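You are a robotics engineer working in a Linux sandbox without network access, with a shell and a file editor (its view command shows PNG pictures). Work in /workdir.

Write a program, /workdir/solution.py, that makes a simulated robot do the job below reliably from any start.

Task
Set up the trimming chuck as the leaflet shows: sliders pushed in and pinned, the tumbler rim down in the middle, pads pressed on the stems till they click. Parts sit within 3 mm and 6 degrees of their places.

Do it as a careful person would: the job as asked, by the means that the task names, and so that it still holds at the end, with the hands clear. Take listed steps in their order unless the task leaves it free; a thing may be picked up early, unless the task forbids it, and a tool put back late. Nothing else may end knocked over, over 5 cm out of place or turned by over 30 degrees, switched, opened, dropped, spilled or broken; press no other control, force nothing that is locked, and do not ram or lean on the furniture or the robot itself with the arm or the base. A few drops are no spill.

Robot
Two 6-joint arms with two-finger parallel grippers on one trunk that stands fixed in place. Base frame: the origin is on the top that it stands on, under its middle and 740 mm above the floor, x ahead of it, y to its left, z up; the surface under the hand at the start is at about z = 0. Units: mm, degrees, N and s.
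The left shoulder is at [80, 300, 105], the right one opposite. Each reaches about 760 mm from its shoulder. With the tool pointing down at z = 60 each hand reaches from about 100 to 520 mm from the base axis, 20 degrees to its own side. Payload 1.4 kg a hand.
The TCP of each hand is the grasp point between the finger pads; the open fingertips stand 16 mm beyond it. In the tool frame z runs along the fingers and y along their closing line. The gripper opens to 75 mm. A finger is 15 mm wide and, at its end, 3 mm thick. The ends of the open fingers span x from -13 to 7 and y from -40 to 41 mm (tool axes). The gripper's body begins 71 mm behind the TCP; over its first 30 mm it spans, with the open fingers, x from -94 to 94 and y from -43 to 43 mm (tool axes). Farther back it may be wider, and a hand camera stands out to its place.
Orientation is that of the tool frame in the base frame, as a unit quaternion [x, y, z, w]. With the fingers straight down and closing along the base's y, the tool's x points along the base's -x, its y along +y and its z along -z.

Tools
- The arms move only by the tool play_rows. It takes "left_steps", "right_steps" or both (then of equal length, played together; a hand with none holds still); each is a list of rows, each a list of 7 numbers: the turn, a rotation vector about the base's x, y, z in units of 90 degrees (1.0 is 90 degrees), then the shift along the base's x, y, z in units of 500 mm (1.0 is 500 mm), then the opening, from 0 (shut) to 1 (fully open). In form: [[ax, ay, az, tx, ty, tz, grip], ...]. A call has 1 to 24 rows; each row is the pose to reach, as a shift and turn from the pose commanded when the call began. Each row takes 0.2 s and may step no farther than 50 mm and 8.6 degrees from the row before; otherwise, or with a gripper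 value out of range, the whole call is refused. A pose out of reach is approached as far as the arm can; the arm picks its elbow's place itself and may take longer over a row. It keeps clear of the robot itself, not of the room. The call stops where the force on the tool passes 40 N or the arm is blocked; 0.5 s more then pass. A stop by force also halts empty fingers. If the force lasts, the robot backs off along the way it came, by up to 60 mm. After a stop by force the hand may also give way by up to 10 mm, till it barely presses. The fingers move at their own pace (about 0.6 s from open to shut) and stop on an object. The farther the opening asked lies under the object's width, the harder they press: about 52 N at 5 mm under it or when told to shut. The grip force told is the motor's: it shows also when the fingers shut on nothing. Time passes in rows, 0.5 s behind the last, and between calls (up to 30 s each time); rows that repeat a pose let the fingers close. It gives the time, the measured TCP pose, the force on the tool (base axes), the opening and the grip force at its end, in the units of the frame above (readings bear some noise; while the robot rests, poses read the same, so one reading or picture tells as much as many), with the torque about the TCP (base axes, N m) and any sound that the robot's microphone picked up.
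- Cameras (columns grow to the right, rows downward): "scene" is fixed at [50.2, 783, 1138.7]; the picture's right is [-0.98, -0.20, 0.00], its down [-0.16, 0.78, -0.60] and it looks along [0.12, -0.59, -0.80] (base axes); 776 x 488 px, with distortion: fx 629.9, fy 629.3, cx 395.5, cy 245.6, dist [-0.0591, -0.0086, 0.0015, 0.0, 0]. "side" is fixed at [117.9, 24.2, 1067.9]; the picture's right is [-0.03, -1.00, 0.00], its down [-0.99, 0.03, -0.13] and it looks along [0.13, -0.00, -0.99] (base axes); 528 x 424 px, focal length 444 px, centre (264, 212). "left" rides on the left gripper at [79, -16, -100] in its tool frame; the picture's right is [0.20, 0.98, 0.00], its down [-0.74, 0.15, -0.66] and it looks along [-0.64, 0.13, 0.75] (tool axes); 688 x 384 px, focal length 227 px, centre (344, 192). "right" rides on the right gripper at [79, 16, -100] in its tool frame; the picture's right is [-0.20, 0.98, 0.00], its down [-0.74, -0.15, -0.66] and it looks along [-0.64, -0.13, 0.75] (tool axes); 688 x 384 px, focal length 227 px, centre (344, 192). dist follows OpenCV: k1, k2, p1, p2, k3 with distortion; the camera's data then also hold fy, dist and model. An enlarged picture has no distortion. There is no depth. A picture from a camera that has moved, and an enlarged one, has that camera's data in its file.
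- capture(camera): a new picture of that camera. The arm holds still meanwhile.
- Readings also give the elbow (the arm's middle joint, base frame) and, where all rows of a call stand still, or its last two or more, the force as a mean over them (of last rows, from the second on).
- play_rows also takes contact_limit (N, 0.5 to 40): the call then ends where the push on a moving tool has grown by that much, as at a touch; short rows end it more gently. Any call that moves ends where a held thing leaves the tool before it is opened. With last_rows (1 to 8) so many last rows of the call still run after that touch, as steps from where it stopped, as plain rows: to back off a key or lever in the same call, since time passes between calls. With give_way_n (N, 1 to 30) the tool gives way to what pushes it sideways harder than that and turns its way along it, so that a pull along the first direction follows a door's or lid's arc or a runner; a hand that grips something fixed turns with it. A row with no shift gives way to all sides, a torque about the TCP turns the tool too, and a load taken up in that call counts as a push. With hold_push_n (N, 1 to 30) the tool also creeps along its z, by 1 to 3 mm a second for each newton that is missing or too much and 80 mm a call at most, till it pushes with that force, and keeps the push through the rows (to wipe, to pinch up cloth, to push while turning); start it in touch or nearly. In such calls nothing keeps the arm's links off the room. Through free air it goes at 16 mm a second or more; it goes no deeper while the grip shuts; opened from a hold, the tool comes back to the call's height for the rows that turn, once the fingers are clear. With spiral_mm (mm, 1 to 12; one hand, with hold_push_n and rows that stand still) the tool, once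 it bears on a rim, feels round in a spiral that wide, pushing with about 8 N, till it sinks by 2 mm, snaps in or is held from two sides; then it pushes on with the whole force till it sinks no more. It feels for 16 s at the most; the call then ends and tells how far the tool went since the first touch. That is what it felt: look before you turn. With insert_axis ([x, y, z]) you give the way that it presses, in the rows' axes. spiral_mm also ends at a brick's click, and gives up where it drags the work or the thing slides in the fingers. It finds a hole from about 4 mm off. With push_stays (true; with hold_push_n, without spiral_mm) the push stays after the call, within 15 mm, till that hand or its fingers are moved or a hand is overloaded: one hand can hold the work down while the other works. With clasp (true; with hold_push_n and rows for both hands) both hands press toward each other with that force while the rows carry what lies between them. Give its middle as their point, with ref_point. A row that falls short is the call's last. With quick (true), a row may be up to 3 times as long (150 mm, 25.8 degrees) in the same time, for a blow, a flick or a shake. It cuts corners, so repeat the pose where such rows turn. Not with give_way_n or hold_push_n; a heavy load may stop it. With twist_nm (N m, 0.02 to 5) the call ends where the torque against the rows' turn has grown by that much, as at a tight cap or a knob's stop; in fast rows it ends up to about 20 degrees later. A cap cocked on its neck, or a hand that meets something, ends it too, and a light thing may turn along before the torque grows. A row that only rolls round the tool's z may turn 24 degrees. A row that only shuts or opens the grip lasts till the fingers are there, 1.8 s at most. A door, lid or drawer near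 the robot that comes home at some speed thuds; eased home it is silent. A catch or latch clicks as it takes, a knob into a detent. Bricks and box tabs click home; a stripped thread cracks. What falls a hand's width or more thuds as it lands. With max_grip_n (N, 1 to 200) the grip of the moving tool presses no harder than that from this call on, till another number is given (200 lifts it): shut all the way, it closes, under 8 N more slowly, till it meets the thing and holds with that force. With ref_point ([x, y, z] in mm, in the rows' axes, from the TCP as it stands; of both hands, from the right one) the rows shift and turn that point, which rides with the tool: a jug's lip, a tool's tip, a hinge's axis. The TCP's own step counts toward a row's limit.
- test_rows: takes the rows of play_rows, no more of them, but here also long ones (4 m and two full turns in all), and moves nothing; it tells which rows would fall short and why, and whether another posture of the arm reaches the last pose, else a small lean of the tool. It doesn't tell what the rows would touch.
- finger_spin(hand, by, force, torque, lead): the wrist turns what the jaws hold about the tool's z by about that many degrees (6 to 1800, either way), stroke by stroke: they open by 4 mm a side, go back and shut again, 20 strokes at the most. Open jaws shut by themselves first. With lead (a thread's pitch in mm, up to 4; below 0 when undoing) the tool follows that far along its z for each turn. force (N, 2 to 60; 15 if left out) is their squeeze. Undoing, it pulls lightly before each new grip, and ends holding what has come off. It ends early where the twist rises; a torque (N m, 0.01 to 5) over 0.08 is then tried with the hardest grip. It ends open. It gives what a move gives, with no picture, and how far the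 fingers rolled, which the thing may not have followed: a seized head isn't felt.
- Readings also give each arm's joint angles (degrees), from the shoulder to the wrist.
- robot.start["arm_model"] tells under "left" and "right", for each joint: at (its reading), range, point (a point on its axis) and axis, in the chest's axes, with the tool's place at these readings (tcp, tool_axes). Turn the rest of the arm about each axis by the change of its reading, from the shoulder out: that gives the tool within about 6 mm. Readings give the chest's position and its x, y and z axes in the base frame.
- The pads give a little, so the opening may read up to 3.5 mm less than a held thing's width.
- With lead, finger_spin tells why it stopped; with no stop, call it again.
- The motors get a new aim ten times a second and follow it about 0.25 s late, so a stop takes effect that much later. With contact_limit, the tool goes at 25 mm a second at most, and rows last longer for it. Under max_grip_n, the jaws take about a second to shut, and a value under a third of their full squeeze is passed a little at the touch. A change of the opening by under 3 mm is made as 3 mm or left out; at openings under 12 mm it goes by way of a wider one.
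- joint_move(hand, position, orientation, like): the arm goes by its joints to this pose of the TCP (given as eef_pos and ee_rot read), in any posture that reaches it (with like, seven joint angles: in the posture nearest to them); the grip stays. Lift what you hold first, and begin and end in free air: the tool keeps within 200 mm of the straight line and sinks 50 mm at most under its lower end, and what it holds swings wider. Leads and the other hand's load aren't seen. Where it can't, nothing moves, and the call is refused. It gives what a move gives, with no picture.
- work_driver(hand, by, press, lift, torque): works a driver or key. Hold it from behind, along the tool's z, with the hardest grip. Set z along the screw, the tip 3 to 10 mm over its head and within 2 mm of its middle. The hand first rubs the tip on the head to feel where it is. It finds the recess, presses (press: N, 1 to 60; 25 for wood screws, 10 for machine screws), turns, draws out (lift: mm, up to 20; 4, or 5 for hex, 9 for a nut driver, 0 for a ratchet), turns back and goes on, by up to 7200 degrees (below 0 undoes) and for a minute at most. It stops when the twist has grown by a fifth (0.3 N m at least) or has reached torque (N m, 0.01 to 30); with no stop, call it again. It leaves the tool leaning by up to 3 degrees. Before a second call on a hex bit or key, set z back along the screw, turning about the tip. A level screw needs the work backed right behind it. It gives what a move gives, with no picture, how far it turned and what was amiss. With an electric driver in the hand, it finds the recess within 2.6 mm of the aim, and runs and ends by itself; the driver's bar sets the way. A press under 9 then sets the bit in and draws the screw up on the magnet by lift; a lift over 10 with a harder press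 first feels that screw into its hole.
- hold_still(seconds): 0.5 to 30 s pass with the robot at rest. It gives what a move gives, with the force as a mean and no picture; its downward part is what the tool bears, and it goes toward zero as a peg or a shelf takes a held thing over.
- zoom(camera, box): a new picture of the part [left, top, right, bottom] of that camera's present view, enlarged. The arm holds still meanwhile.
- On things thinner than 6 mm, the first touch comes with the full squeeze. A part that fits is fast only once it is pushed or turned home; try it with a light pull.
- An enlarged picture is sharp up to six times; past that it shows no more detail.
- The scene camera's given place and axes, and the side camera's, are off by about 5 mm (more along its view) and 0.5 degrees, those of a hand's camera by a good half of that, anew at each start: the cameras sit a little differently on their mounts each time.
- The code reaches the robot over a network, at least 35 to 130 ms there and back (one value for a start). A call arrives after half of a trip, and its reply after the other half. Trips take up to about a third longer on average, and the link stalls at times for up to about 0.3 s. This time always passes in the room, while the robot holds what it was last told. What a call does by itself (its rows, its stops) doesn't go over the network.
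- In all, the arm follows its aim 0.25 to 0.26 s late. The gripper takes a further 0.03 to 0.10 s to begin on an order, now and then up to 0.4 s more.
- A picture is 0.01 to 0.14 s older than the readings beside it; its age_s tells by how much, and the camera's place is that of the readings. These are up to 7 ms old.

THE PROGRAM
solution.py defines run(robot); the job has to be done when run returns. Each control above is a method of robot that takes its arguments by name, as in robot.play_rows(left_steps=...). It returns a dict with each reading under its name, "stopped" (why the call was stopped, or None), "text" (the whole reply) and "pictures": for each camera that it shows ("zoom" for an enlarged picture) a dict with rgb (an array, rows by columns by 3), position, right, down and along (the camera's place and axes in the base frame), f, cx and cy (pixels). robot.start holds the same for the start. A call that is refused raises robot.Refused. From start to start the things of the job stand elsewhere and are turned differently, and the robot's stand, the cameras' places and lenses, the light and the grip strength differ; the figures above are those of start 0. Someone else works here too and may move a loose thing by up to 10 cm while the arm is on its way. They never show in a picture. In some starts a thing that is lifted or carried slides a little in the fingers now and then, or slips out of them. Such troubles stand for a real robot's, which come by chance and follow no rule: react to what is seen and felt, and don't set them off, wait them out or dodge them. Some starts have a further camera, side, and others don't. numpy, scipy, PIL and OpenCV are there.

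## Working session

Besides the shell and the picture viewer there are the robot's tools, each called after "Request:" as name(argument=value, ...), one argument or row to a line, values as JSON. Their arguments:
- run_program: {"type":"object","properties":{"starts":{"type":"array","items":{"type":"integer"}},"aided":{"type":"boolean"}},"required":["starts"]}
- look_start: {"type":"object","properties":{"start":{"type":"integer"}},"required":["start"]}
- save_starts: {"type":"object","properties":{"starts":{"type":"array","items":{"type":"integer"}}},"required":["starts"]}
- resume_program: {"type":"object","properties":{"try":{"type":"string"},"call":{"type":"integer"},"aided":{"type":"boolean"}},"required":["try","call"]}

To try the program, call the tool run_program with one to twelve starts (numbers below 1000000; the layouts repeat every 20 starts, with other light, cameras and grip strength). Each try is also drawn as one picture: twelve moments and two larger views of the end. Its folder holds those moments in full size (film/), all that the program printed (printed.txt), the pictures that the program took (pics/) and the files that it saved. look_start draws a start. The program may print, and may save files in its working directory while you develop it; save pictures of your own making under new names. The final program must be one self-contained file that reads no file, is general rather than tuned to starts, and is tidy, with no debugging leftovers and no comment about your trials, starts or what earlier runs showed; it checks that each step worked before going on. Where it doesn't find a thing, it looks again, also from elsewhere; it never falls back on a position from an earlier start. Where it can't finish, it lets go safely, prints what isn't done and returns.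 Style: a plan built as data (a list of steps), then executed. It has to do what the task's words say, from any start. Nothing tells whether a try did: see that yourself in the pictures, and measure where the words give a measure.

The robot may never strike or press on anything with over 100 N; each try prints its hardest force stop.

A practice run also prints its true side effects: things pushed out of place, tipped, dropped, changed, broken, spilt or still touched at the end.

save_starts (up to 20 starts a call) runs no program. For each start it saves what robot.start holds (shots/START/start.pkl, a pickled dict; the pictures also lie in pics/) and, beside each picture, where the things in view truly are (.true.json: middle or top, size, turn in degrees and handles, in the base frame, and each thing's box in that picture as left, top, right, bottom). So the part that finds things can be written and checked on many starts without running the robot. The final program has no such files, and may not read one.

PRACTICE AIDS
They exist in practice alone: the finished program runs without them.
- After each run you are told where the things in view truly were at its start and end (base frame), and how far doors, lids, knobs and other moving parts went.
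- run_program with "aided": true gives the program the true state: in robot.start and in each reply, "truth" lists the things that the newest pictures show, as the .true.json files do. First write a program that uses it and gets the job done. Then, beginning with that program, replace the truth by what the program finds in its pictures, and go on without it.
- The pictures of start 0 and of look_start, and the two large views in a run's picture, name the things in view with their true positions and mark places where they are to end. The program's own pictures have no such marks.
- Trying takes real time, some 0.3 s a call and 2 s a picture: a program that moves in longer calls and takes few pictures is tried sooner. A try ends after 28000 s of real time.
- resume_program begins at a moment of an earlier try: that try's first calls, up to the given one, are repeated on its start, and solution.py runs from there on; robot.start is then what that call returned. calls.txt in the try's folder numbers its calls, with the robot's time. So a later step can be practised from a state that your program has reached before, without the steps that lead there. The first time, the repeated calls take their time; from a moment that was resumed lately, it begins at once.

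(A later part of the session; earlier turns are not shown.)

Request:
run_program(
  starts=[2,13,7,11,19],
)

```text
start 2: the program ran to its end; ended at 780 s after 485 calls; force stops 0; side effects: none; picture: runs/037_start2/film.png
truly, at the start (base frame, mm): jaw slider middle [448.0, 225.0, 26.0], turned 0.0 degrees; locking pin middle [488.0, 301.0, 29.0], turned -27.0 degrees; jaw stem middle [445.0, -125.0, 42.0], turned -90.0 degrees; jaw slider middle [360.0, 225.0, 26.0], turned 0.0 degrees; locking pin middle [390.0, 315.0, 30.0], turned -90.0 degrees; jaw stem middle [395.0, -125.0, 42.0], turned -90.0 degrees; jaw slider middle [272.0, 225.0, 26.0], turned 0.0 degrees; locking pin middle [335.0, 315.0, 30.0], turned -90.0 degrees; jaw stem middle [345.0, -125.0, 42.0], turned -90.0 degrees; upturned tumbler middle [260.0, -140.0, 55.0], turned -90.0 degrees; jaw pad middle [406.0, -192.0, 22.0], turned -161.0 degrees; jaw pad middle [341.0, -272.0, 16.0], turned 88.0 degrees; jaw pad middle [314.0, -205.0, 22.0], turned 90.0 degrees; chuck plate middle [355.0, 50.0, 28.0], turned -90.0 degrees; chuck board middle [355.0, 50.0, 14.0], turned -90.0 degrees; chuck leaflet middle [626.0, 85.0, 133.0], turned -86.0 degrees
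truly, at the end (base frame, mm): jaw slider middle [415.0, 50.0, 50.0], turned 0.0 degrees; locking pin middle [318.0, 114.0, 46.0], turned -80.0 degrees; jaw stem middle [334.0, 85.0, 74.0], turned -60.0 degrees; jaw slider middle [325.0, -1.0, 50.0], turned -120.0 degrees; locking pin middle [429.0, 50.0, 46.0], turned -98.0 degrees; jaw stem middle [397.0, 50.0, 74.0], turned 64.0 degrees; jaw slider middle [325.0, 101.0, 50.0], turned 120.0 degrees; locking pin middle [318.0, -14.0, 46.0], turned 169.0 degrees; jaw stem middle [334.0, 15.0, 74.0], turned -61.0 degrees; upturned tumbler middle [354.0, 51.0, 71.0], turned -91.0 degrees; jaw pad middle [334.0, 15.0, 102.0], turned -113.0 degrees; jaw pad middle [397.0, 50.0, 102.0], turned -168.0 degrees; jaw pad middle [334.0, 85.0, 102.0], turned 104.0 degrees; orange t-shirt middle [364.0, 632.0, 32.0], its own corners (two of the hem, then the upper outer ends) [[359.0, 711.0, 1.0], [369.0, 639.0, 1.0], [266.0, 582.0, 1.0], [441.0, 687.0, 1.0]], the middle of its top edge [342.0, 548.0, 5.0], 21% lying open; chuck plate middle [355.0, 50.0, 28.0], turned -90.0 degrees; chuck board middle [355.0, 50.0, 14.0], turned -90.0 degrees
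DROP stem [   1.43 -153.76  154.  ]
Trouble with 'set stem 1 in its slider': the right arm was stopped: the thing left the tool
The stem has slipped out of the right hand.
Trouble with 'set stem 3 in its slider': the right arm was stopped: stopped in row 5 (right hand): the held thing left the tool; the commanded pose is now the measured one
The stem has slipped out of the right hand.
The chuck is set up.

start 13: the program ran to its end; ended at 6547 s after 3263 calls; force stops 0; side effects: none; picture: runs/037_start13/film.png
truly, at the start (base frame, mm): jaw slider middle [398.0, 225.0, 26.0], turned 0.0 degrees; locking pin middle [395.0, 315.0, 30.0], turned -90.0 degrees; jaw stem middle [395.0, -125.0, 42.0], turned -90.0 degrees; jaw slider middle [305.0, 205.0, 26.0], turned -165.0 degrees; locking pin middle [340.0, 315.0, 30.0], turned -90.0 degrees; jaw stem middle [345.0, -125.0, 42.0], turned -90.0 degrees; jaw slider middle [138.0, 230.0, 14.0], turned 84.0 degrees; locking pin middle [285.0, 315.0, 30.0], turned -90.0 degrees; jaw stem middle [295.0, -125.0, 42.0], turned -90.0 degrees; upturned tumbler middle [210.0, -140.0, 55.0], turned -90.0 degrees; jaw pad middle [442.0, -236.0, 22.0], turned 19.0 degrees; jaw pad middle [332.0, -205.0, 22.0], turned 90.0 degrees; jaw pad middle [264.0, -205.0, 22.0], turned 90.0 degrees; chuck plate middle [305.0, 50.0, 28.0], turned -90.0 degrees; chuck board middle [305.0, 50.0, 14.0], turned -90.0 degrees; chuck leaflet middle [589.0, 34.0, 133.0], turned -89.0 degrees
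truly, at the end (base frame, mm): jaw slider middle [274.0, 6.0, 50.0], turned -120.0 degrees; locking pin middle [265.0, 121.0, 46.0], turned -151.0 degrees; jaw stem middle [282.0, 92.0, 74.0], turned -59.0 degrees; jaw slider middle [273.0, 108.0, 50.0], turned 120.0 degrees; locking pin middle [267.0, -7.0, 46.0], turned 166.0 degrees; jaw stem middle [283.0, 22.0, 74.0], turned -60.0 degrees; jaw slider middle [362.0, 58.0, 50.0], turned 0.0 degrees; locking pin middle [377.0, 58.0, 46.0], turned -90.0 degrees; jaw stem middle [325.0, -81.0, 18.0], turned -39.0 degrees; upturned tumbler middle [210.0, -140.0, 55.0], turned -90.0 degrees; jaw pad middle [442.0, -236.0, 22.0], turned 19.0 degrees; jaw pad middle [332.0, -205.0, 22.0], turned 90.0 degrees; jaw pad middle [264.0, -205.0, 22.0], turned 90.0 degrees; orange t-shirt middle [314.0, 632.0, 32.0], its own corners (two of the hem, then the upper outer ends) [[309.0, 711.0, 1.0], [319.0, 639.0, 1.0], [216.0, 582.0, 1.0], [391.0, 687.0, 1.0]], the middle of its top edge [292.0, 548.0, 5.0], 21% lying open; chuck plate middle [303.0, 58.0, 28.0], turned -90.0 degrees; chuck board middle [305.0, 50.0, 14.0], turned -90.0 degrees
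DROP stem [ -19.75 -158.92  149.18]
Trouble with 'set stem 3 in its slider': the left arm was stopped: the thing left the tool
The stem has slipped out of the left hand.
Trouble with 'set stem 3 in its slider': the fingers didn't close on the stem
Trouble with 'set stem 3 in its slider': a stem is nowhere to be seen
Trouble with 'set stem 3 in its slider': a stem is nowhere to be seen
Trouble with 'set stem 3 in its slider': a stem is nowhere to be seen
Trouble with 'set stem 3 in its slider': a stem is nowhere to be seen
Trouble with 'set stem 3 in its slider': a stem is nowhere to be seen
Trouble with 'set stem 3 in its slider': a stem is nowhere to be seen
Trouble with 'set stem 3 in its slider': a stem is nowhere to be seen
Not done: set stem 3 in its slider; set the tumbler rim down in the middle; press pad 1 on till it clicks; press pad 2 on till it clicks; press pad 3 on till it clicks; check the chuck

start 7: the program ran to its end; ended at 923 s after 534 calls; force stops 0; side effects: none; picture: runs/037_start7/film.png
truly, at the start (base frame, mm): jaw slider middle [448.0, 225.0, 26.0], turned 0.0 degrees; locking pin middle [445.0, 315.0, 30.0], turned -90.0 degrees; jaw stem middle [445.0, -125.0, 42.0], turned -90.0 degrees; jaw slider middle [360.0, 225.0, 26.0], turned 0.0 degrees; locking pin middle [390.0, 315.0, 30.0], turned -90.0 degrees; jaw stem middle [395.0, -125.0, 42.0], turned -90.0 degrees; jaw slider middle [272.0, 211.0, 26.0], turned 92.0 degrees; locking pin middle [335.0, 315.0, 30.0], turned -90.0 degrees; jaw stem middle [345.0, -125.0, 42.0], turned -90.0 degrees; upturned tumbler middle [130.0, -140.0, 24.0], turned 78.0 degrees; jaw pad middle [473.0, -253.0, 22.0], turned 84.0 degrees; jaw pad middle [407.0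, -280.0, 17.0], turned 177.0 degrees; jaw pad middle [285.0, -181.0, 22.0], turned -7.0 degrees; chuck plate middle [355.0, 50.0, 28.0], turned -90.0 degrees; chuck board middle [355.0, 50.0, 14.0], turned -90.0 degrees; chuck leaflet middle [627.0, 61.0, 133.0], turned -85.0 degrees
truly, at the end (base frame, mm): jaw slider middle [414.0, 50.0, 50.0], turned 0.0 degrees; locking pin middle [429.0, 50.0, 46.0], turned -87.0 degrees; jaw stem middle [334.0, 85.0, 74.0], turned -61.0 degrees; jaw slider middle [325.0, -1.0, 50.0], turned -120.0 degrees; locking pin middle [318.0, 114.0, 46.0], turned -152.0 degrees; jaw stem middle [395.0, 50.0, 74.0], turned 113.0 degrees; jaw slider middle [325.0, 101.0, 50.0], turned 119.0 degrees; locking pin middle [318.0, -14.0, 46.0], turned 150.0 degrees; jaw stem middle [335.0, 15.0, 74.0], turned -74.0 degrees; upturned tumbler middle [355.0, 51.0, 71.0], turned -177.0 degrees; jaw pad middle [395.0, 50.0, 102.0], turned 87.0 degrees; jaw pad middle [335.0, 15.0, 102.0], turned -79.0 degrees; jaw pad middle [334.0, 85.0, 102.0], turned 9.0 degrees; orange t-shirt middle [364.0, 632.0, 32.0], its own corners (two of the hem, then the upper outer ends) [[359.0, 711.0, 1.0], [369.0, 639.0, 1.0], [266.0, 582.0, 1.0], [441.0, 687.0, 1.0]], the middle of its top edge [342.0, 548.0, 5.0], 21% lying open; chuck plate middle [355.0, 50.0, 28.0], turned -90.0 degrees; chuck board middle [355.0, 50.0, 14.0], turned -90.0 degrees
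DROP stem [  5.74 -68.97 166.55]
Trouble with 'set stem 2 in its slider': the right arm was stopped: the thing left the tool
The stem has slipped out of the right hand.
DROP stem [-108.66 -120.26  193.69]
Trouble with 'set stem 3 in its slider': the left arm was stopped: the thing left the tool
The stem has slipped out of the left hand.
The chuck is set up.

start 11: the program ran to its end; ended at 5310 s after 2749 calls; force stops 0; side effects: none; picture: runs/037_start11/film.png
truly, at the start (base frame, mm): jaw slider middle [462.0, 216.0, 26.0], turned -119.0 degrees; locking pin middle [445.0, 315.0, 30.0], turned -90.0 degrees; jaw stem middle [445.0, -125.0, 42.0], turned -90.0 degrees; jaw slider middle [360.0, 225.0, 26.0], turned 0.0 degrees; locking pin middle [390.0, 315.0, 30.0], turned -90.0 degrees; jaw stem middle [395.0, -125.0, 42.0], turned -90.0 degrees; jaw slider middle [272.0, 225.0, 26.0], turned 0.0 degrees; locking pin middle [264.0, 291.0, 29.0], turned 97.0 degrees; jaw stem middle [345.0, -125.0, 42.0], turned -90.0 degrees; upturned tumbler middle [152.0, -153.0, 24.0], turned -96.0 degrees; jaw pad middle [478.0, -220.0, 22.0], turned -165.0 degrees; jaw pad middle [398.0, -198.0, 22.0], turned 91.0 degrees; jaw pad middle [314.0, -205.0, 22.0], turned 90.0 degrees; chuck plate middle [355.0, 50.0, 28.0], turned -90.0 degrees; chuck board middle [355.0, 50.0, 14.0], turned -90.0 degrees; chuck leaflet middle [633.0, 133.0, 133.0], turned -93.0 degrees
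truly, at the end (base frame, mm): jaw slider middle [325.0, 102.0, 50.0], turned 121.0 degrees; locking pin middle [318.0, 115.0, 46.0], turned -167.0 degrees; jaw stem middle [334.0, 86.0, 74.0], turned -69.0 degrees; jaw slider middle [414.0, 50.0, 50.0], turned 1.0 degrees; locking pin middle [318.0, -14.0, 46.0], turned 153.0 degrees; jaw stem middle [44.0, 59.0, 6.0], turned 175.0 degrees; jaw slider middle [325.0, -1.0, 50.0], turned -120.0 degrees; locking pin middle [429.0, 50.0, 46.0], turned 104.0 degrees; jaw stem middle [334.0, 15.0, 74.0], turned -75.0 degrees; upturned tumbler middle [152.0, -153.0, 24.0], turned -96.0 degrees; jaw pad middle [478.0, -220.0, 22.0], turned -165.0 degrees; jaw pad middle [398.0, -198.0, 22.0], turned 90.0 degrees; jaw pad middle [314.0, -205.0, 22.0], turned 90.0 degrees; orange t-shirt middle [364.0, 632.0, 32.0], its own corners (two of the hem, then the upper outer ends) [[359.0, 711.0, 1.0], [369.0, 639.0, 1.0], [266.0, 582.0, 1.0], [441.0, 687.0, 1.0]], the middle of its top edge [342.0, 548.0, 5.0], 21% lying open; chuck plate middle [355.0, 50.0, 28.0], turned -90.0 degrees; chuck board middle [355.0, 50.0, 14.0], turned -90.0 degrees
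DROP stem [-18.85  38.02 109.9 ]
Trouble with 'set stem 2 in its slider': the right arm was stopped: the thing left the tool
The stem has slipped out of the right hand.
DROP stem [ 35.62  -2.82 137.97]
Trouble with 'set stem 2 in its slider': the right arm was stopped: the thing left the tool
The stem has slipped out of the right hand.
Trouble with 'set stem 3 in its slider': the fingers didn't close on the stem
Trouble with 'set stem 3 in its slider': a stem is nowhere to be seen
Trouble with 'set stem 3 in its slider': a stem is nowhere to be seen
Trouble with 'set stem 3 in its slider': a stem is nowhere to be seen
Trouble with 'set stem 3 in its slider': a stem is nowhere to be seen
Trouble with 'set stem 3 in its slider': a stem is nowhere to be seen
Trouble with 'set stem 3 in its slider': a stem is nowhere to be seen
Trouble with 'set stem 3 in its slider': a stem is nowhere to be seen
Trouble with 'set stem 3 in its slider': a stem is nowhere to be seen
Trouble with 'set stem 3 in its slider': a stem is nowhere to be seen
Not done: set stem 3 in its slider; set the tumbler rim down in the middle; press pad 1 on till it clicks; press pad 2 on till it clicks; press pad 3 on till it clicks; check the chuck

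start 19: the program ran to its end; ended at 9708 s after 4455 calls; force stops 0; side effects: none; picture: runs/037_start19/film.png
truly, at the start (base frame, mm): jaw slider middle [411.0, 125.0, 26.0], turned 59.0 degrees; locking pin middle [433.0, 215.0, 29.0], turned -179.0 degrees; jaw stem middle [395.0, -225.0, 42.0], turned -90.0 degrees; jaw slider middle [330.0, 129.0, 26.0], turned 156.0 degrees; locking pin middle [340.0, 215.0, 30.0], turned -90.0 degrees; jaw stem middle [345.0, -225.0, 42.0], turned -90.0 degrees; jaw slider middle [247.0, 139.0, 26.0], turned 146.0 degrees; locking pin middle [285.0, 215.0, 30.0], turned -90.0 degrees; jaw stem middle [295.0, -225.0, 42.0], turned -90.0 degrees; upturned tumbler middle [137.0, -231.0, 48.0], turned 151.0 degrees; jaw pad middle [440.0, -291.0, 22.0], turned -22.0 degrees; jaw pad middle [431.0, -358.0, 22.0], turned 26.0 degrees; jaw pad middle [267.0, -263.0, 22.0], turned -171.0 degrees; orange t-shirt middle [314.0, 532.0, 32.0], its own corners (two of the hem, then the upper outer ends) [[309.0, 611.0, 1.0], [319.0, 539.0, 1.0], [216.0, 482.0, 1.0], [391.0, 587.0, 1.0]], the middle of its top edge [292.0, 448.0, 5.0], 21% lying open; chuck plate middle [305.0, -50.0, 28.0], turned -90.0 degrees; chuck board middle [305.0, -50.0, 14.0], turned -90.0 degrees
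truly, at the end (base frame, mm): jaw slider middle [361.0, -20.0, 50.0], turned -8.0 degrees; locking pin middle [257.0, -69.0, 46.0], turned 37.0 degrees; jaw stem middle [278.0, -43.0, 74.0], turned -72.0 degrees; jaw slider middle [281.0, 43.0, 50.0], turned 112.0 degrees; locking pin middle [376.0, -22.0, 46.0], turned -87.0 degrees; jaw stem middle [338.0, -57.0, 58.0], turned -90.0 degrees; jaw slider middle [267.0, -57.0, 50.0], turned -128.0 degrees; locking pin middle [276.0, 57.0, 46.0], turned -138.0 degrees; jaw stem middle [351.0, -51.0, 58.0], turned -91.0 degrees; upturned tumbler middle [137.0, -230.0, 48.0], turned 152.0 degrees; jaw pad middle [440.0, -290.0, 22.0], turned -23.0 degrees; jaw pad middle [431.0, -357.0, 22.0], turned 26.0 degrees; jaw pad middle [267.0, -262.0, 22.0], turned -171.0 degrees; orange t-shirt middle [314.0, 532.0, 32.0], its own corners (two of the hem, then the upper outer ends) [[309.0, 611.0, 1.0], [319.0, 539.0, 1.0], [216.0, 482.0, 1.0], [391.0, 587.0, 1.0]], the middle of its top edge [292.0, 448.0, 5.0], 21% lying open; chuck board middle [305.0, -49.0, 14.0], turned -90.0 degrees; chuck plate middle [303.0, -11.0, 28.0], turned -98.0 degrees
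DROP stem [-19.33 -34.67 102.81]
Trouble with 'set stem 1 in its slider': the right arm was stopped: the thing left the tool
Trouble with 'set stem 1 in its slider': the right arm doesn't get where it should
DROP stem [-19.07  14.77 105.32]
Trouble with 'set stem 1 in its slider': the right arm was stopped: the thing left the tool
The stem has slipped out of the right hand.
Trouble with 'set stem 1 in its slider': the right arm was stopped: out of reach
Trouble with 'set stem 1 in its slider': a stem is nowhere to be seen
Trouble with 'set stem 1 in its slider': a stem is nowhere to be seen
Not done: set stem 1 in its slider; set stem 2 in its slider; set stem 3 in its slider; set the tumbler rim down in the middle; press pad 1 on till it clicks; press pad 2 on till it clicks; press pad 3 on till it clicks; check the chuck
```

```bash
cd /workdir; for s in 19; do echo "== $s"; sed -n '/DROP/,$p' runs/037_start$s/out.txt | grep -vE "id stem new|search|id pad|id tumbler" | cut -c1-150 | head -62; done
```

```text
== 19
DROP stem [-19.33 -34.67 102.81]
Trouble with 'set stem 1 in its slider': the right arm was stopped: the thing left the tool
   regard 0.30 75 [ 0.5   0.06 -0.16] [-0.14 -0.22 -0.  ] trim [  2.62 -12.88   3.35]
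   id pin new [-41. -58.  52.] tilt 0 merit 0.92 views 1
 put stem 1 [-20.5   35.51  43.7 ] tilt 0
     approach [ -3.15 -41.04   3.77] [ 0.5  -1.74  4.4  -3.89 -1.14 -1.79]
   regard 0.41 103 [ 1.78 -0.13  0.1 ] [0.05 2.25 0.  ] trim [0. 0. 0.]
   id slider new [-37. -29.  44.] tilt 98 merit 0.34 views 1
   id pin new [-45. -38.  52.] tilt 0 merit 0.90 views 1
   id pin new [-27.  85.  44.] tilt 0 merit 0.49 views 1
   id pin new [67.  6. 52.] tilt 0 merit 0.81 views 1
     approach [ -3.77 -40.31   8.14] [ 0.5  -1.68  4.3  -3.85 -1.14 -1.79]
     approach [ -4.14 -40.24   8.45] [ 0.5  -1.68  4.3  -3.85 -1.14 -1.79]
     approach [ -4.06 -39.61   8.32] [ 0.5  -1.68  4.3  -3.85 -1.14 -1.79]
     approach [ -4.39 -39.18   8.4 ] [ 0.5  -1.68  4.3  -3.85 -1.14 -1.79]
     approach [ -5.14 -38.99   8.67] [ 0.5  -1.68  4.3  -3.85 -1.14 -1.79]
Trouble with 'set stem 1 in its slider': the right arm doesn't get where it should
DROP stem [-19.07  14.77 105.32]
Trouble with 'set stem 1 in its slider': the right arm was stopped: the thing left the tool
The stem has slipped out of the right hand.
   id slider new [-35.  -2.  66.] tilt 86 merit 0.50 views 1
   id slider new [-23.  79.  47.] tilt 147 merit 0.43 views 1
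   id slider new [51. 49. 41.] tilt 85 merit 0.61 views 1
   id pin new [-47. -19.  45.] tilt 0 merit 0.96 views 1
   id pin new [-25. 118.  29.] tilt 0 merit 0.66 views 1
   id pin new [79. 29. 44.] tilt 27 merit 0.71 views 1
   id slider new [-40. -12.  42.] tilt 0 merit 0.59 views 1
   id slider new [-23.  79.  50.] tilt 0 merit 0.44 views 1
   id slider new [43. 19. 44.] tilt 100 merit 0.53 views 1
   id slider new [-18.  67.  49.] tilt 98 merit 0.42 views 1
   id slider new [45. 19. 43.] tilt 87 merit 0.57 views 1
   id slider new [-36.  -6.  63.] tilt 89 merit 0.51 views 1
   id pin known [-28. 107.  46.] tilt 6 merit 0.82 views 2
   id slider new [-37.  -6.  43.] tilt 0 merit 0.62 views 1
   id slider new [40. 18. 49.] tilt 91 merit 0.49 views 1
   id slider new [-26.  81.  45.] tilt 144 merit 0.47 views 1
   gone pin [-45.06 -37.9   52.16]
   id slider new [-21.  92.  50.] tilt 0 merit 0.61 views 1
   id slider new [-34. -10.  43.] tilt 147 merit 0.56 views 1
   id slider new [-40.  -6.  50.] tilt 0 merit 0.49 views 1
   id slider new [-23.  84.  53.] tilt 19 merit 0.58 views 1
   id slider new [41. 17. 46.] tilt 141 merit 0.49 views 1
   id slider new [-24.  86.  51.] tilt 15 merit 0.57 views 1
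   id slider new [-43. -10.  60.] tilt 20 merit 0.47 views 1
   id slider new [-39. -10.  41.] tilt 95 merit 0.15 views 1
   id slider new [-25.  88.  53.] tilt 17 merit 0.58 views 1
   id slider new [-44. -12.  57.] tilt 23 merit 0.52 views 1
   id slider new [43. 23. 40.] tilt 98 merit 0.51 views 1
   id stem known [-102.   90.   17.] tilt 94 merit 0.45 views 2
   id slider new [-28.  83.  50.] tilt 0 merit 0.47 views 1
   id slider new [-36.  -4.  55.] tilt 87 merit 0.54 views 1
   id slider new [47. 17. 40.] tilt 85 merit 0.48 views 1
   id slider new [47. 19. 39.] tilt 85 merit 0.41 views 1
   id slider new [-27.  83.  50.] tilt 0 merit 0.36 views 1
   id slider new [40. 22. 48.] tilt 98 merit 0.52 views 1
   id pin known [72. 27. 45.] tilt 0 merit 0.77 views 2
   id slider new [-14.  66.  50.] tilt 0 merit 0.55 views 1
   id slider new [-39.  -5.  50.] tilt 0 merit 0.57 views 1
   id slider new [55. 23. 40.] tilt 107 merit 0.57 views 1
   id stem known [ 22. 288.  17.] tilt 90 merit 0.38 views 2
   id slider new [-23.  94.  50.] tilt 0 merit 0.72 views 1
   id slider new [49. 33. 46.] tilt 145 merit 0.56 views 1
```

```bash
cd /workdir; for s in 13 11; do echo "== $s"; sed -n '/DROP/,$p' runs/037_start$s/out.txt | grep -B9 -A4 "didn't close" | cut -c1-130;  sed -n "/didn't close/,\$p" runs/037_start$s/out.txt | grep -E "id stem" | awk '$(NF-2)>=0.5' | cut -c1-80 | head -12; done; echo == 2; grep -B12 "held thing left" runs/037_start2/out.txt | cut -c1-130
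```

```text
== 13
   id stem new [   9. -136.   17.] tilt 89 merit 0.59 views 1
   id stem new [ 91. -43.  38.] tilt 89 merit 0.28 views 1
   id stem known [   9. -138.   18.] tilt 91 merit 0.75 views 2
 take stem [   9.3  -137.54   18.  ] right to None cost 13.8 lean 91
   id stem known [   9. -137.   18.] tilt 90 merit 0.72 views 3
   study stem [   9.29 -137.31   18.08] tilt 90 merit 0.72 first 0.69 
   id stem known [   9. -137.   18.] tilt 90 merit 0.72 views 3
   study stem [   9.31 -137.22   17.98] tilt 90 merit 0.72 first 0.75 
   closed 17.1 53.2 [ 0.28  0.   -0.08]
Trouble with 'set stem 3 in its slider': the fingers didn't close on the stem
 take stem [   9.31 -137.22   17.98] left to None cost 17.4 lean 76
   id stem known [  22. -137.   18.] tilt 91 merit 0.35 views 1
   id stem known [  21. -137.   18.] tilt 91 merit 0.52 views 1
   study stem [  20.99 -137.25   19.43] tilt 91 merit 0.52 first 0.27 
   id stem known [  21. -137.   18.] tilt 91 merit 0.52 views 1
   id stem new [-20.  36.  73.] tilt 0 merit 0.72 views 1
   id stem new [-211. -391.    7.] tilt 87 merit 0.54 views 1
   id stem new [-21.  36.  74.] tilt 0 merit 0.96 views 1
   id stem new [-20. -36.  74.] tilt 0 merit 0.95 views 1
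   id stem new [  5. 285.  18.] tilt 92 merit 0.76 views 1
   id stem new [  9. 282.  19.] tilt 88 merit 0.70 views 1
   id stem new [-20. -36.  74.] tilt 0 merit 0.92 views 1
   id stem new [  24. -132.   19.] tilt 92 merit 0.52 views 1
   id stem known [  26. -134.   17.] tilt 88 merit 0.53 views 2
   id stem new [ -7. 288.  18.] tilt 86 merit 0.74 views 1
   id stem new [ 17. 286.  18.] tilt 88 merit 0.60 views 1
== 11
   id stem known [-303.   19.    8.] tilt 90 merit 0.52 views 3
   id stem known [-303.   19.    8.] tilt 91 merit 0.54 views 3
   study stem [-302.85   18.98    8.02] tilt 91 merit 0.54 first 0.59 
   id stem known [-304.   19.    9.] tilt 88 merit 0.44 views 3
   id stem known [-299.   17.    7.] tilt 96 merit 0.55 views 3
   study stem [-299.24   17.22    7.72] tilt 96 merit 0.55 first 0.48 
   id tumbler known [-203. -202.   25.] tilt 94 merit 0.70 views 3
     approach [ 0.52 -0.12 -0.17] [ 0.53 -0.8   2.86 -3.28 -1.2  -1.75]
   closed 0.0 39.8 [ 0.51  0.   -0.18]
Trouble with 'set stem 3 in its slider': the fingers didn't close on the stem
   id stem known [-313.    9.    6.] tilt 91 merit 0.44 views 1
   id stem known [-313.    9.    7.] tilt 91 merit 0.49 views 2
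   study stem [-312.82    8.68    6.53] tilt 91 merit 0.49 first 0.20 
  search [-240.    0.   24.] right 337 ['stem']
   id stem new [-264.  178.    8.] tilt 91 merit 0.55 views 1
   id stem new [-266.  185.    5.] tilt 91 merit 0.52 views 1
   id stem new [ 22. 287.  18.] tilt 88 merit 0.60 views 1
   id stem new [-297.  343.    7.] tilt 92 merit 0.57 views 1
   id stem new [ 76. 282.  19.] tilt 91 merit 0.75 views 1
   id stem new [ 12. 286.  18.] tilt 88 merit 0.75 views 1
   id stem new [ 69. 284.  18.] tilt 90 merit 0.78 views 1
   id stem new [  6. 285.  17.] tilt 84 merit 0.71 views 1
   id stem new [ 65. 285.  18.] tilt 88 merit 0.76 views 1
   id stem known [-293.  157.    7.] tilt 96 merit 0.50 views 1
   id stem new [  2. 283.  19.] tilt 89 merit 0.76 views 1
   id stem new [ 23. 287.  18.] tilt 89 merit 0.59 views 1
== 2
   held at [ 0.45 -0.3  -0.25]
   study stem [-20.65  35.47  73.43] tilt 1 merit 0.89 first 0.89 seat 1 True [ 0.09 -0.12 -0.26] 0.5
CK 290 look 68 t=430 cpu=62 MB 218
 take stem [  31.94 -130.52   18.3 ] right to None cost 13.1 lean 90
   id stem known [  32. -131.   18.] tilt 90 merit 0.71 views 3
   study stem [  32.07 -130.57   18.03] tilt 90 merit 0.71 first 0.52 
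   id stem known [  32. -131.   18.] tilt 90 merit 0.72 views 3
   study stem [  32.13 -130.58   17.98] tilt 90 merit 0.72 first 0.75 
     approach [-0.85  0.28  0.15] [ 0.49  0.62  1.09 -1.75 -1.2  -1.69]
   closed 46.2 54.4 [0.48 0.   0.15]
   regard 0.90 151 [-1.53  0.63  0.49] [ 3.92 -1.57 -0.81] trim [ 0.59 -0.56 -0.29]
 put stem None [-87.83 -27.57  34.39] tilt 90
Trouble with 'set stem 3 in its slider': the right arm was stopped: stopped in row 5 (right hand): the held thing left the tool; t
```

```bash
cd /workdir && ls && wc -l src/*.py && cat build.sh final.sh
```

```text
build.sh
drop.json
exp
final.sh
pics
resume.txt
runs
shots
solution.py
src
src_027
src_031
src_034
start0
tools
v
   136 src/a_geo.py
   353 src/b_fit.py
   132 src/c_shapes.py
   136 src/c_xparts.py
    86 src/d_cal.py
   258 src/e_find.py
   190 src/f_arm.py
   110 src/g_room.py
   328 src/h_cell.py
   221 src/i_plan.py
   331 src/j_work.py
    68 src/k_main.py
  2349 total
#!/bin/bash
# build.sh EXP  -> dev solution with debug lines
cd /workdir; (cat src/a_geo.py; cat exp/dbg_head.py; cat $(ls src/*.py | grep -v a_geo); [ -n "$1" ] && cat exp/$1.py) > solution.py; python -c "import ast;ast.parse(open('solution.py').read())"
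#!/bin/bash
# final.sh [SRC] -> solution.py without debug lines
cd /workdir; cat ${1:-src}/*.py | grep -v '#DBG *$' > solution.py; python -c "import ast;ast.parse(open('solution.py').read())"; wc -l solution.py
```

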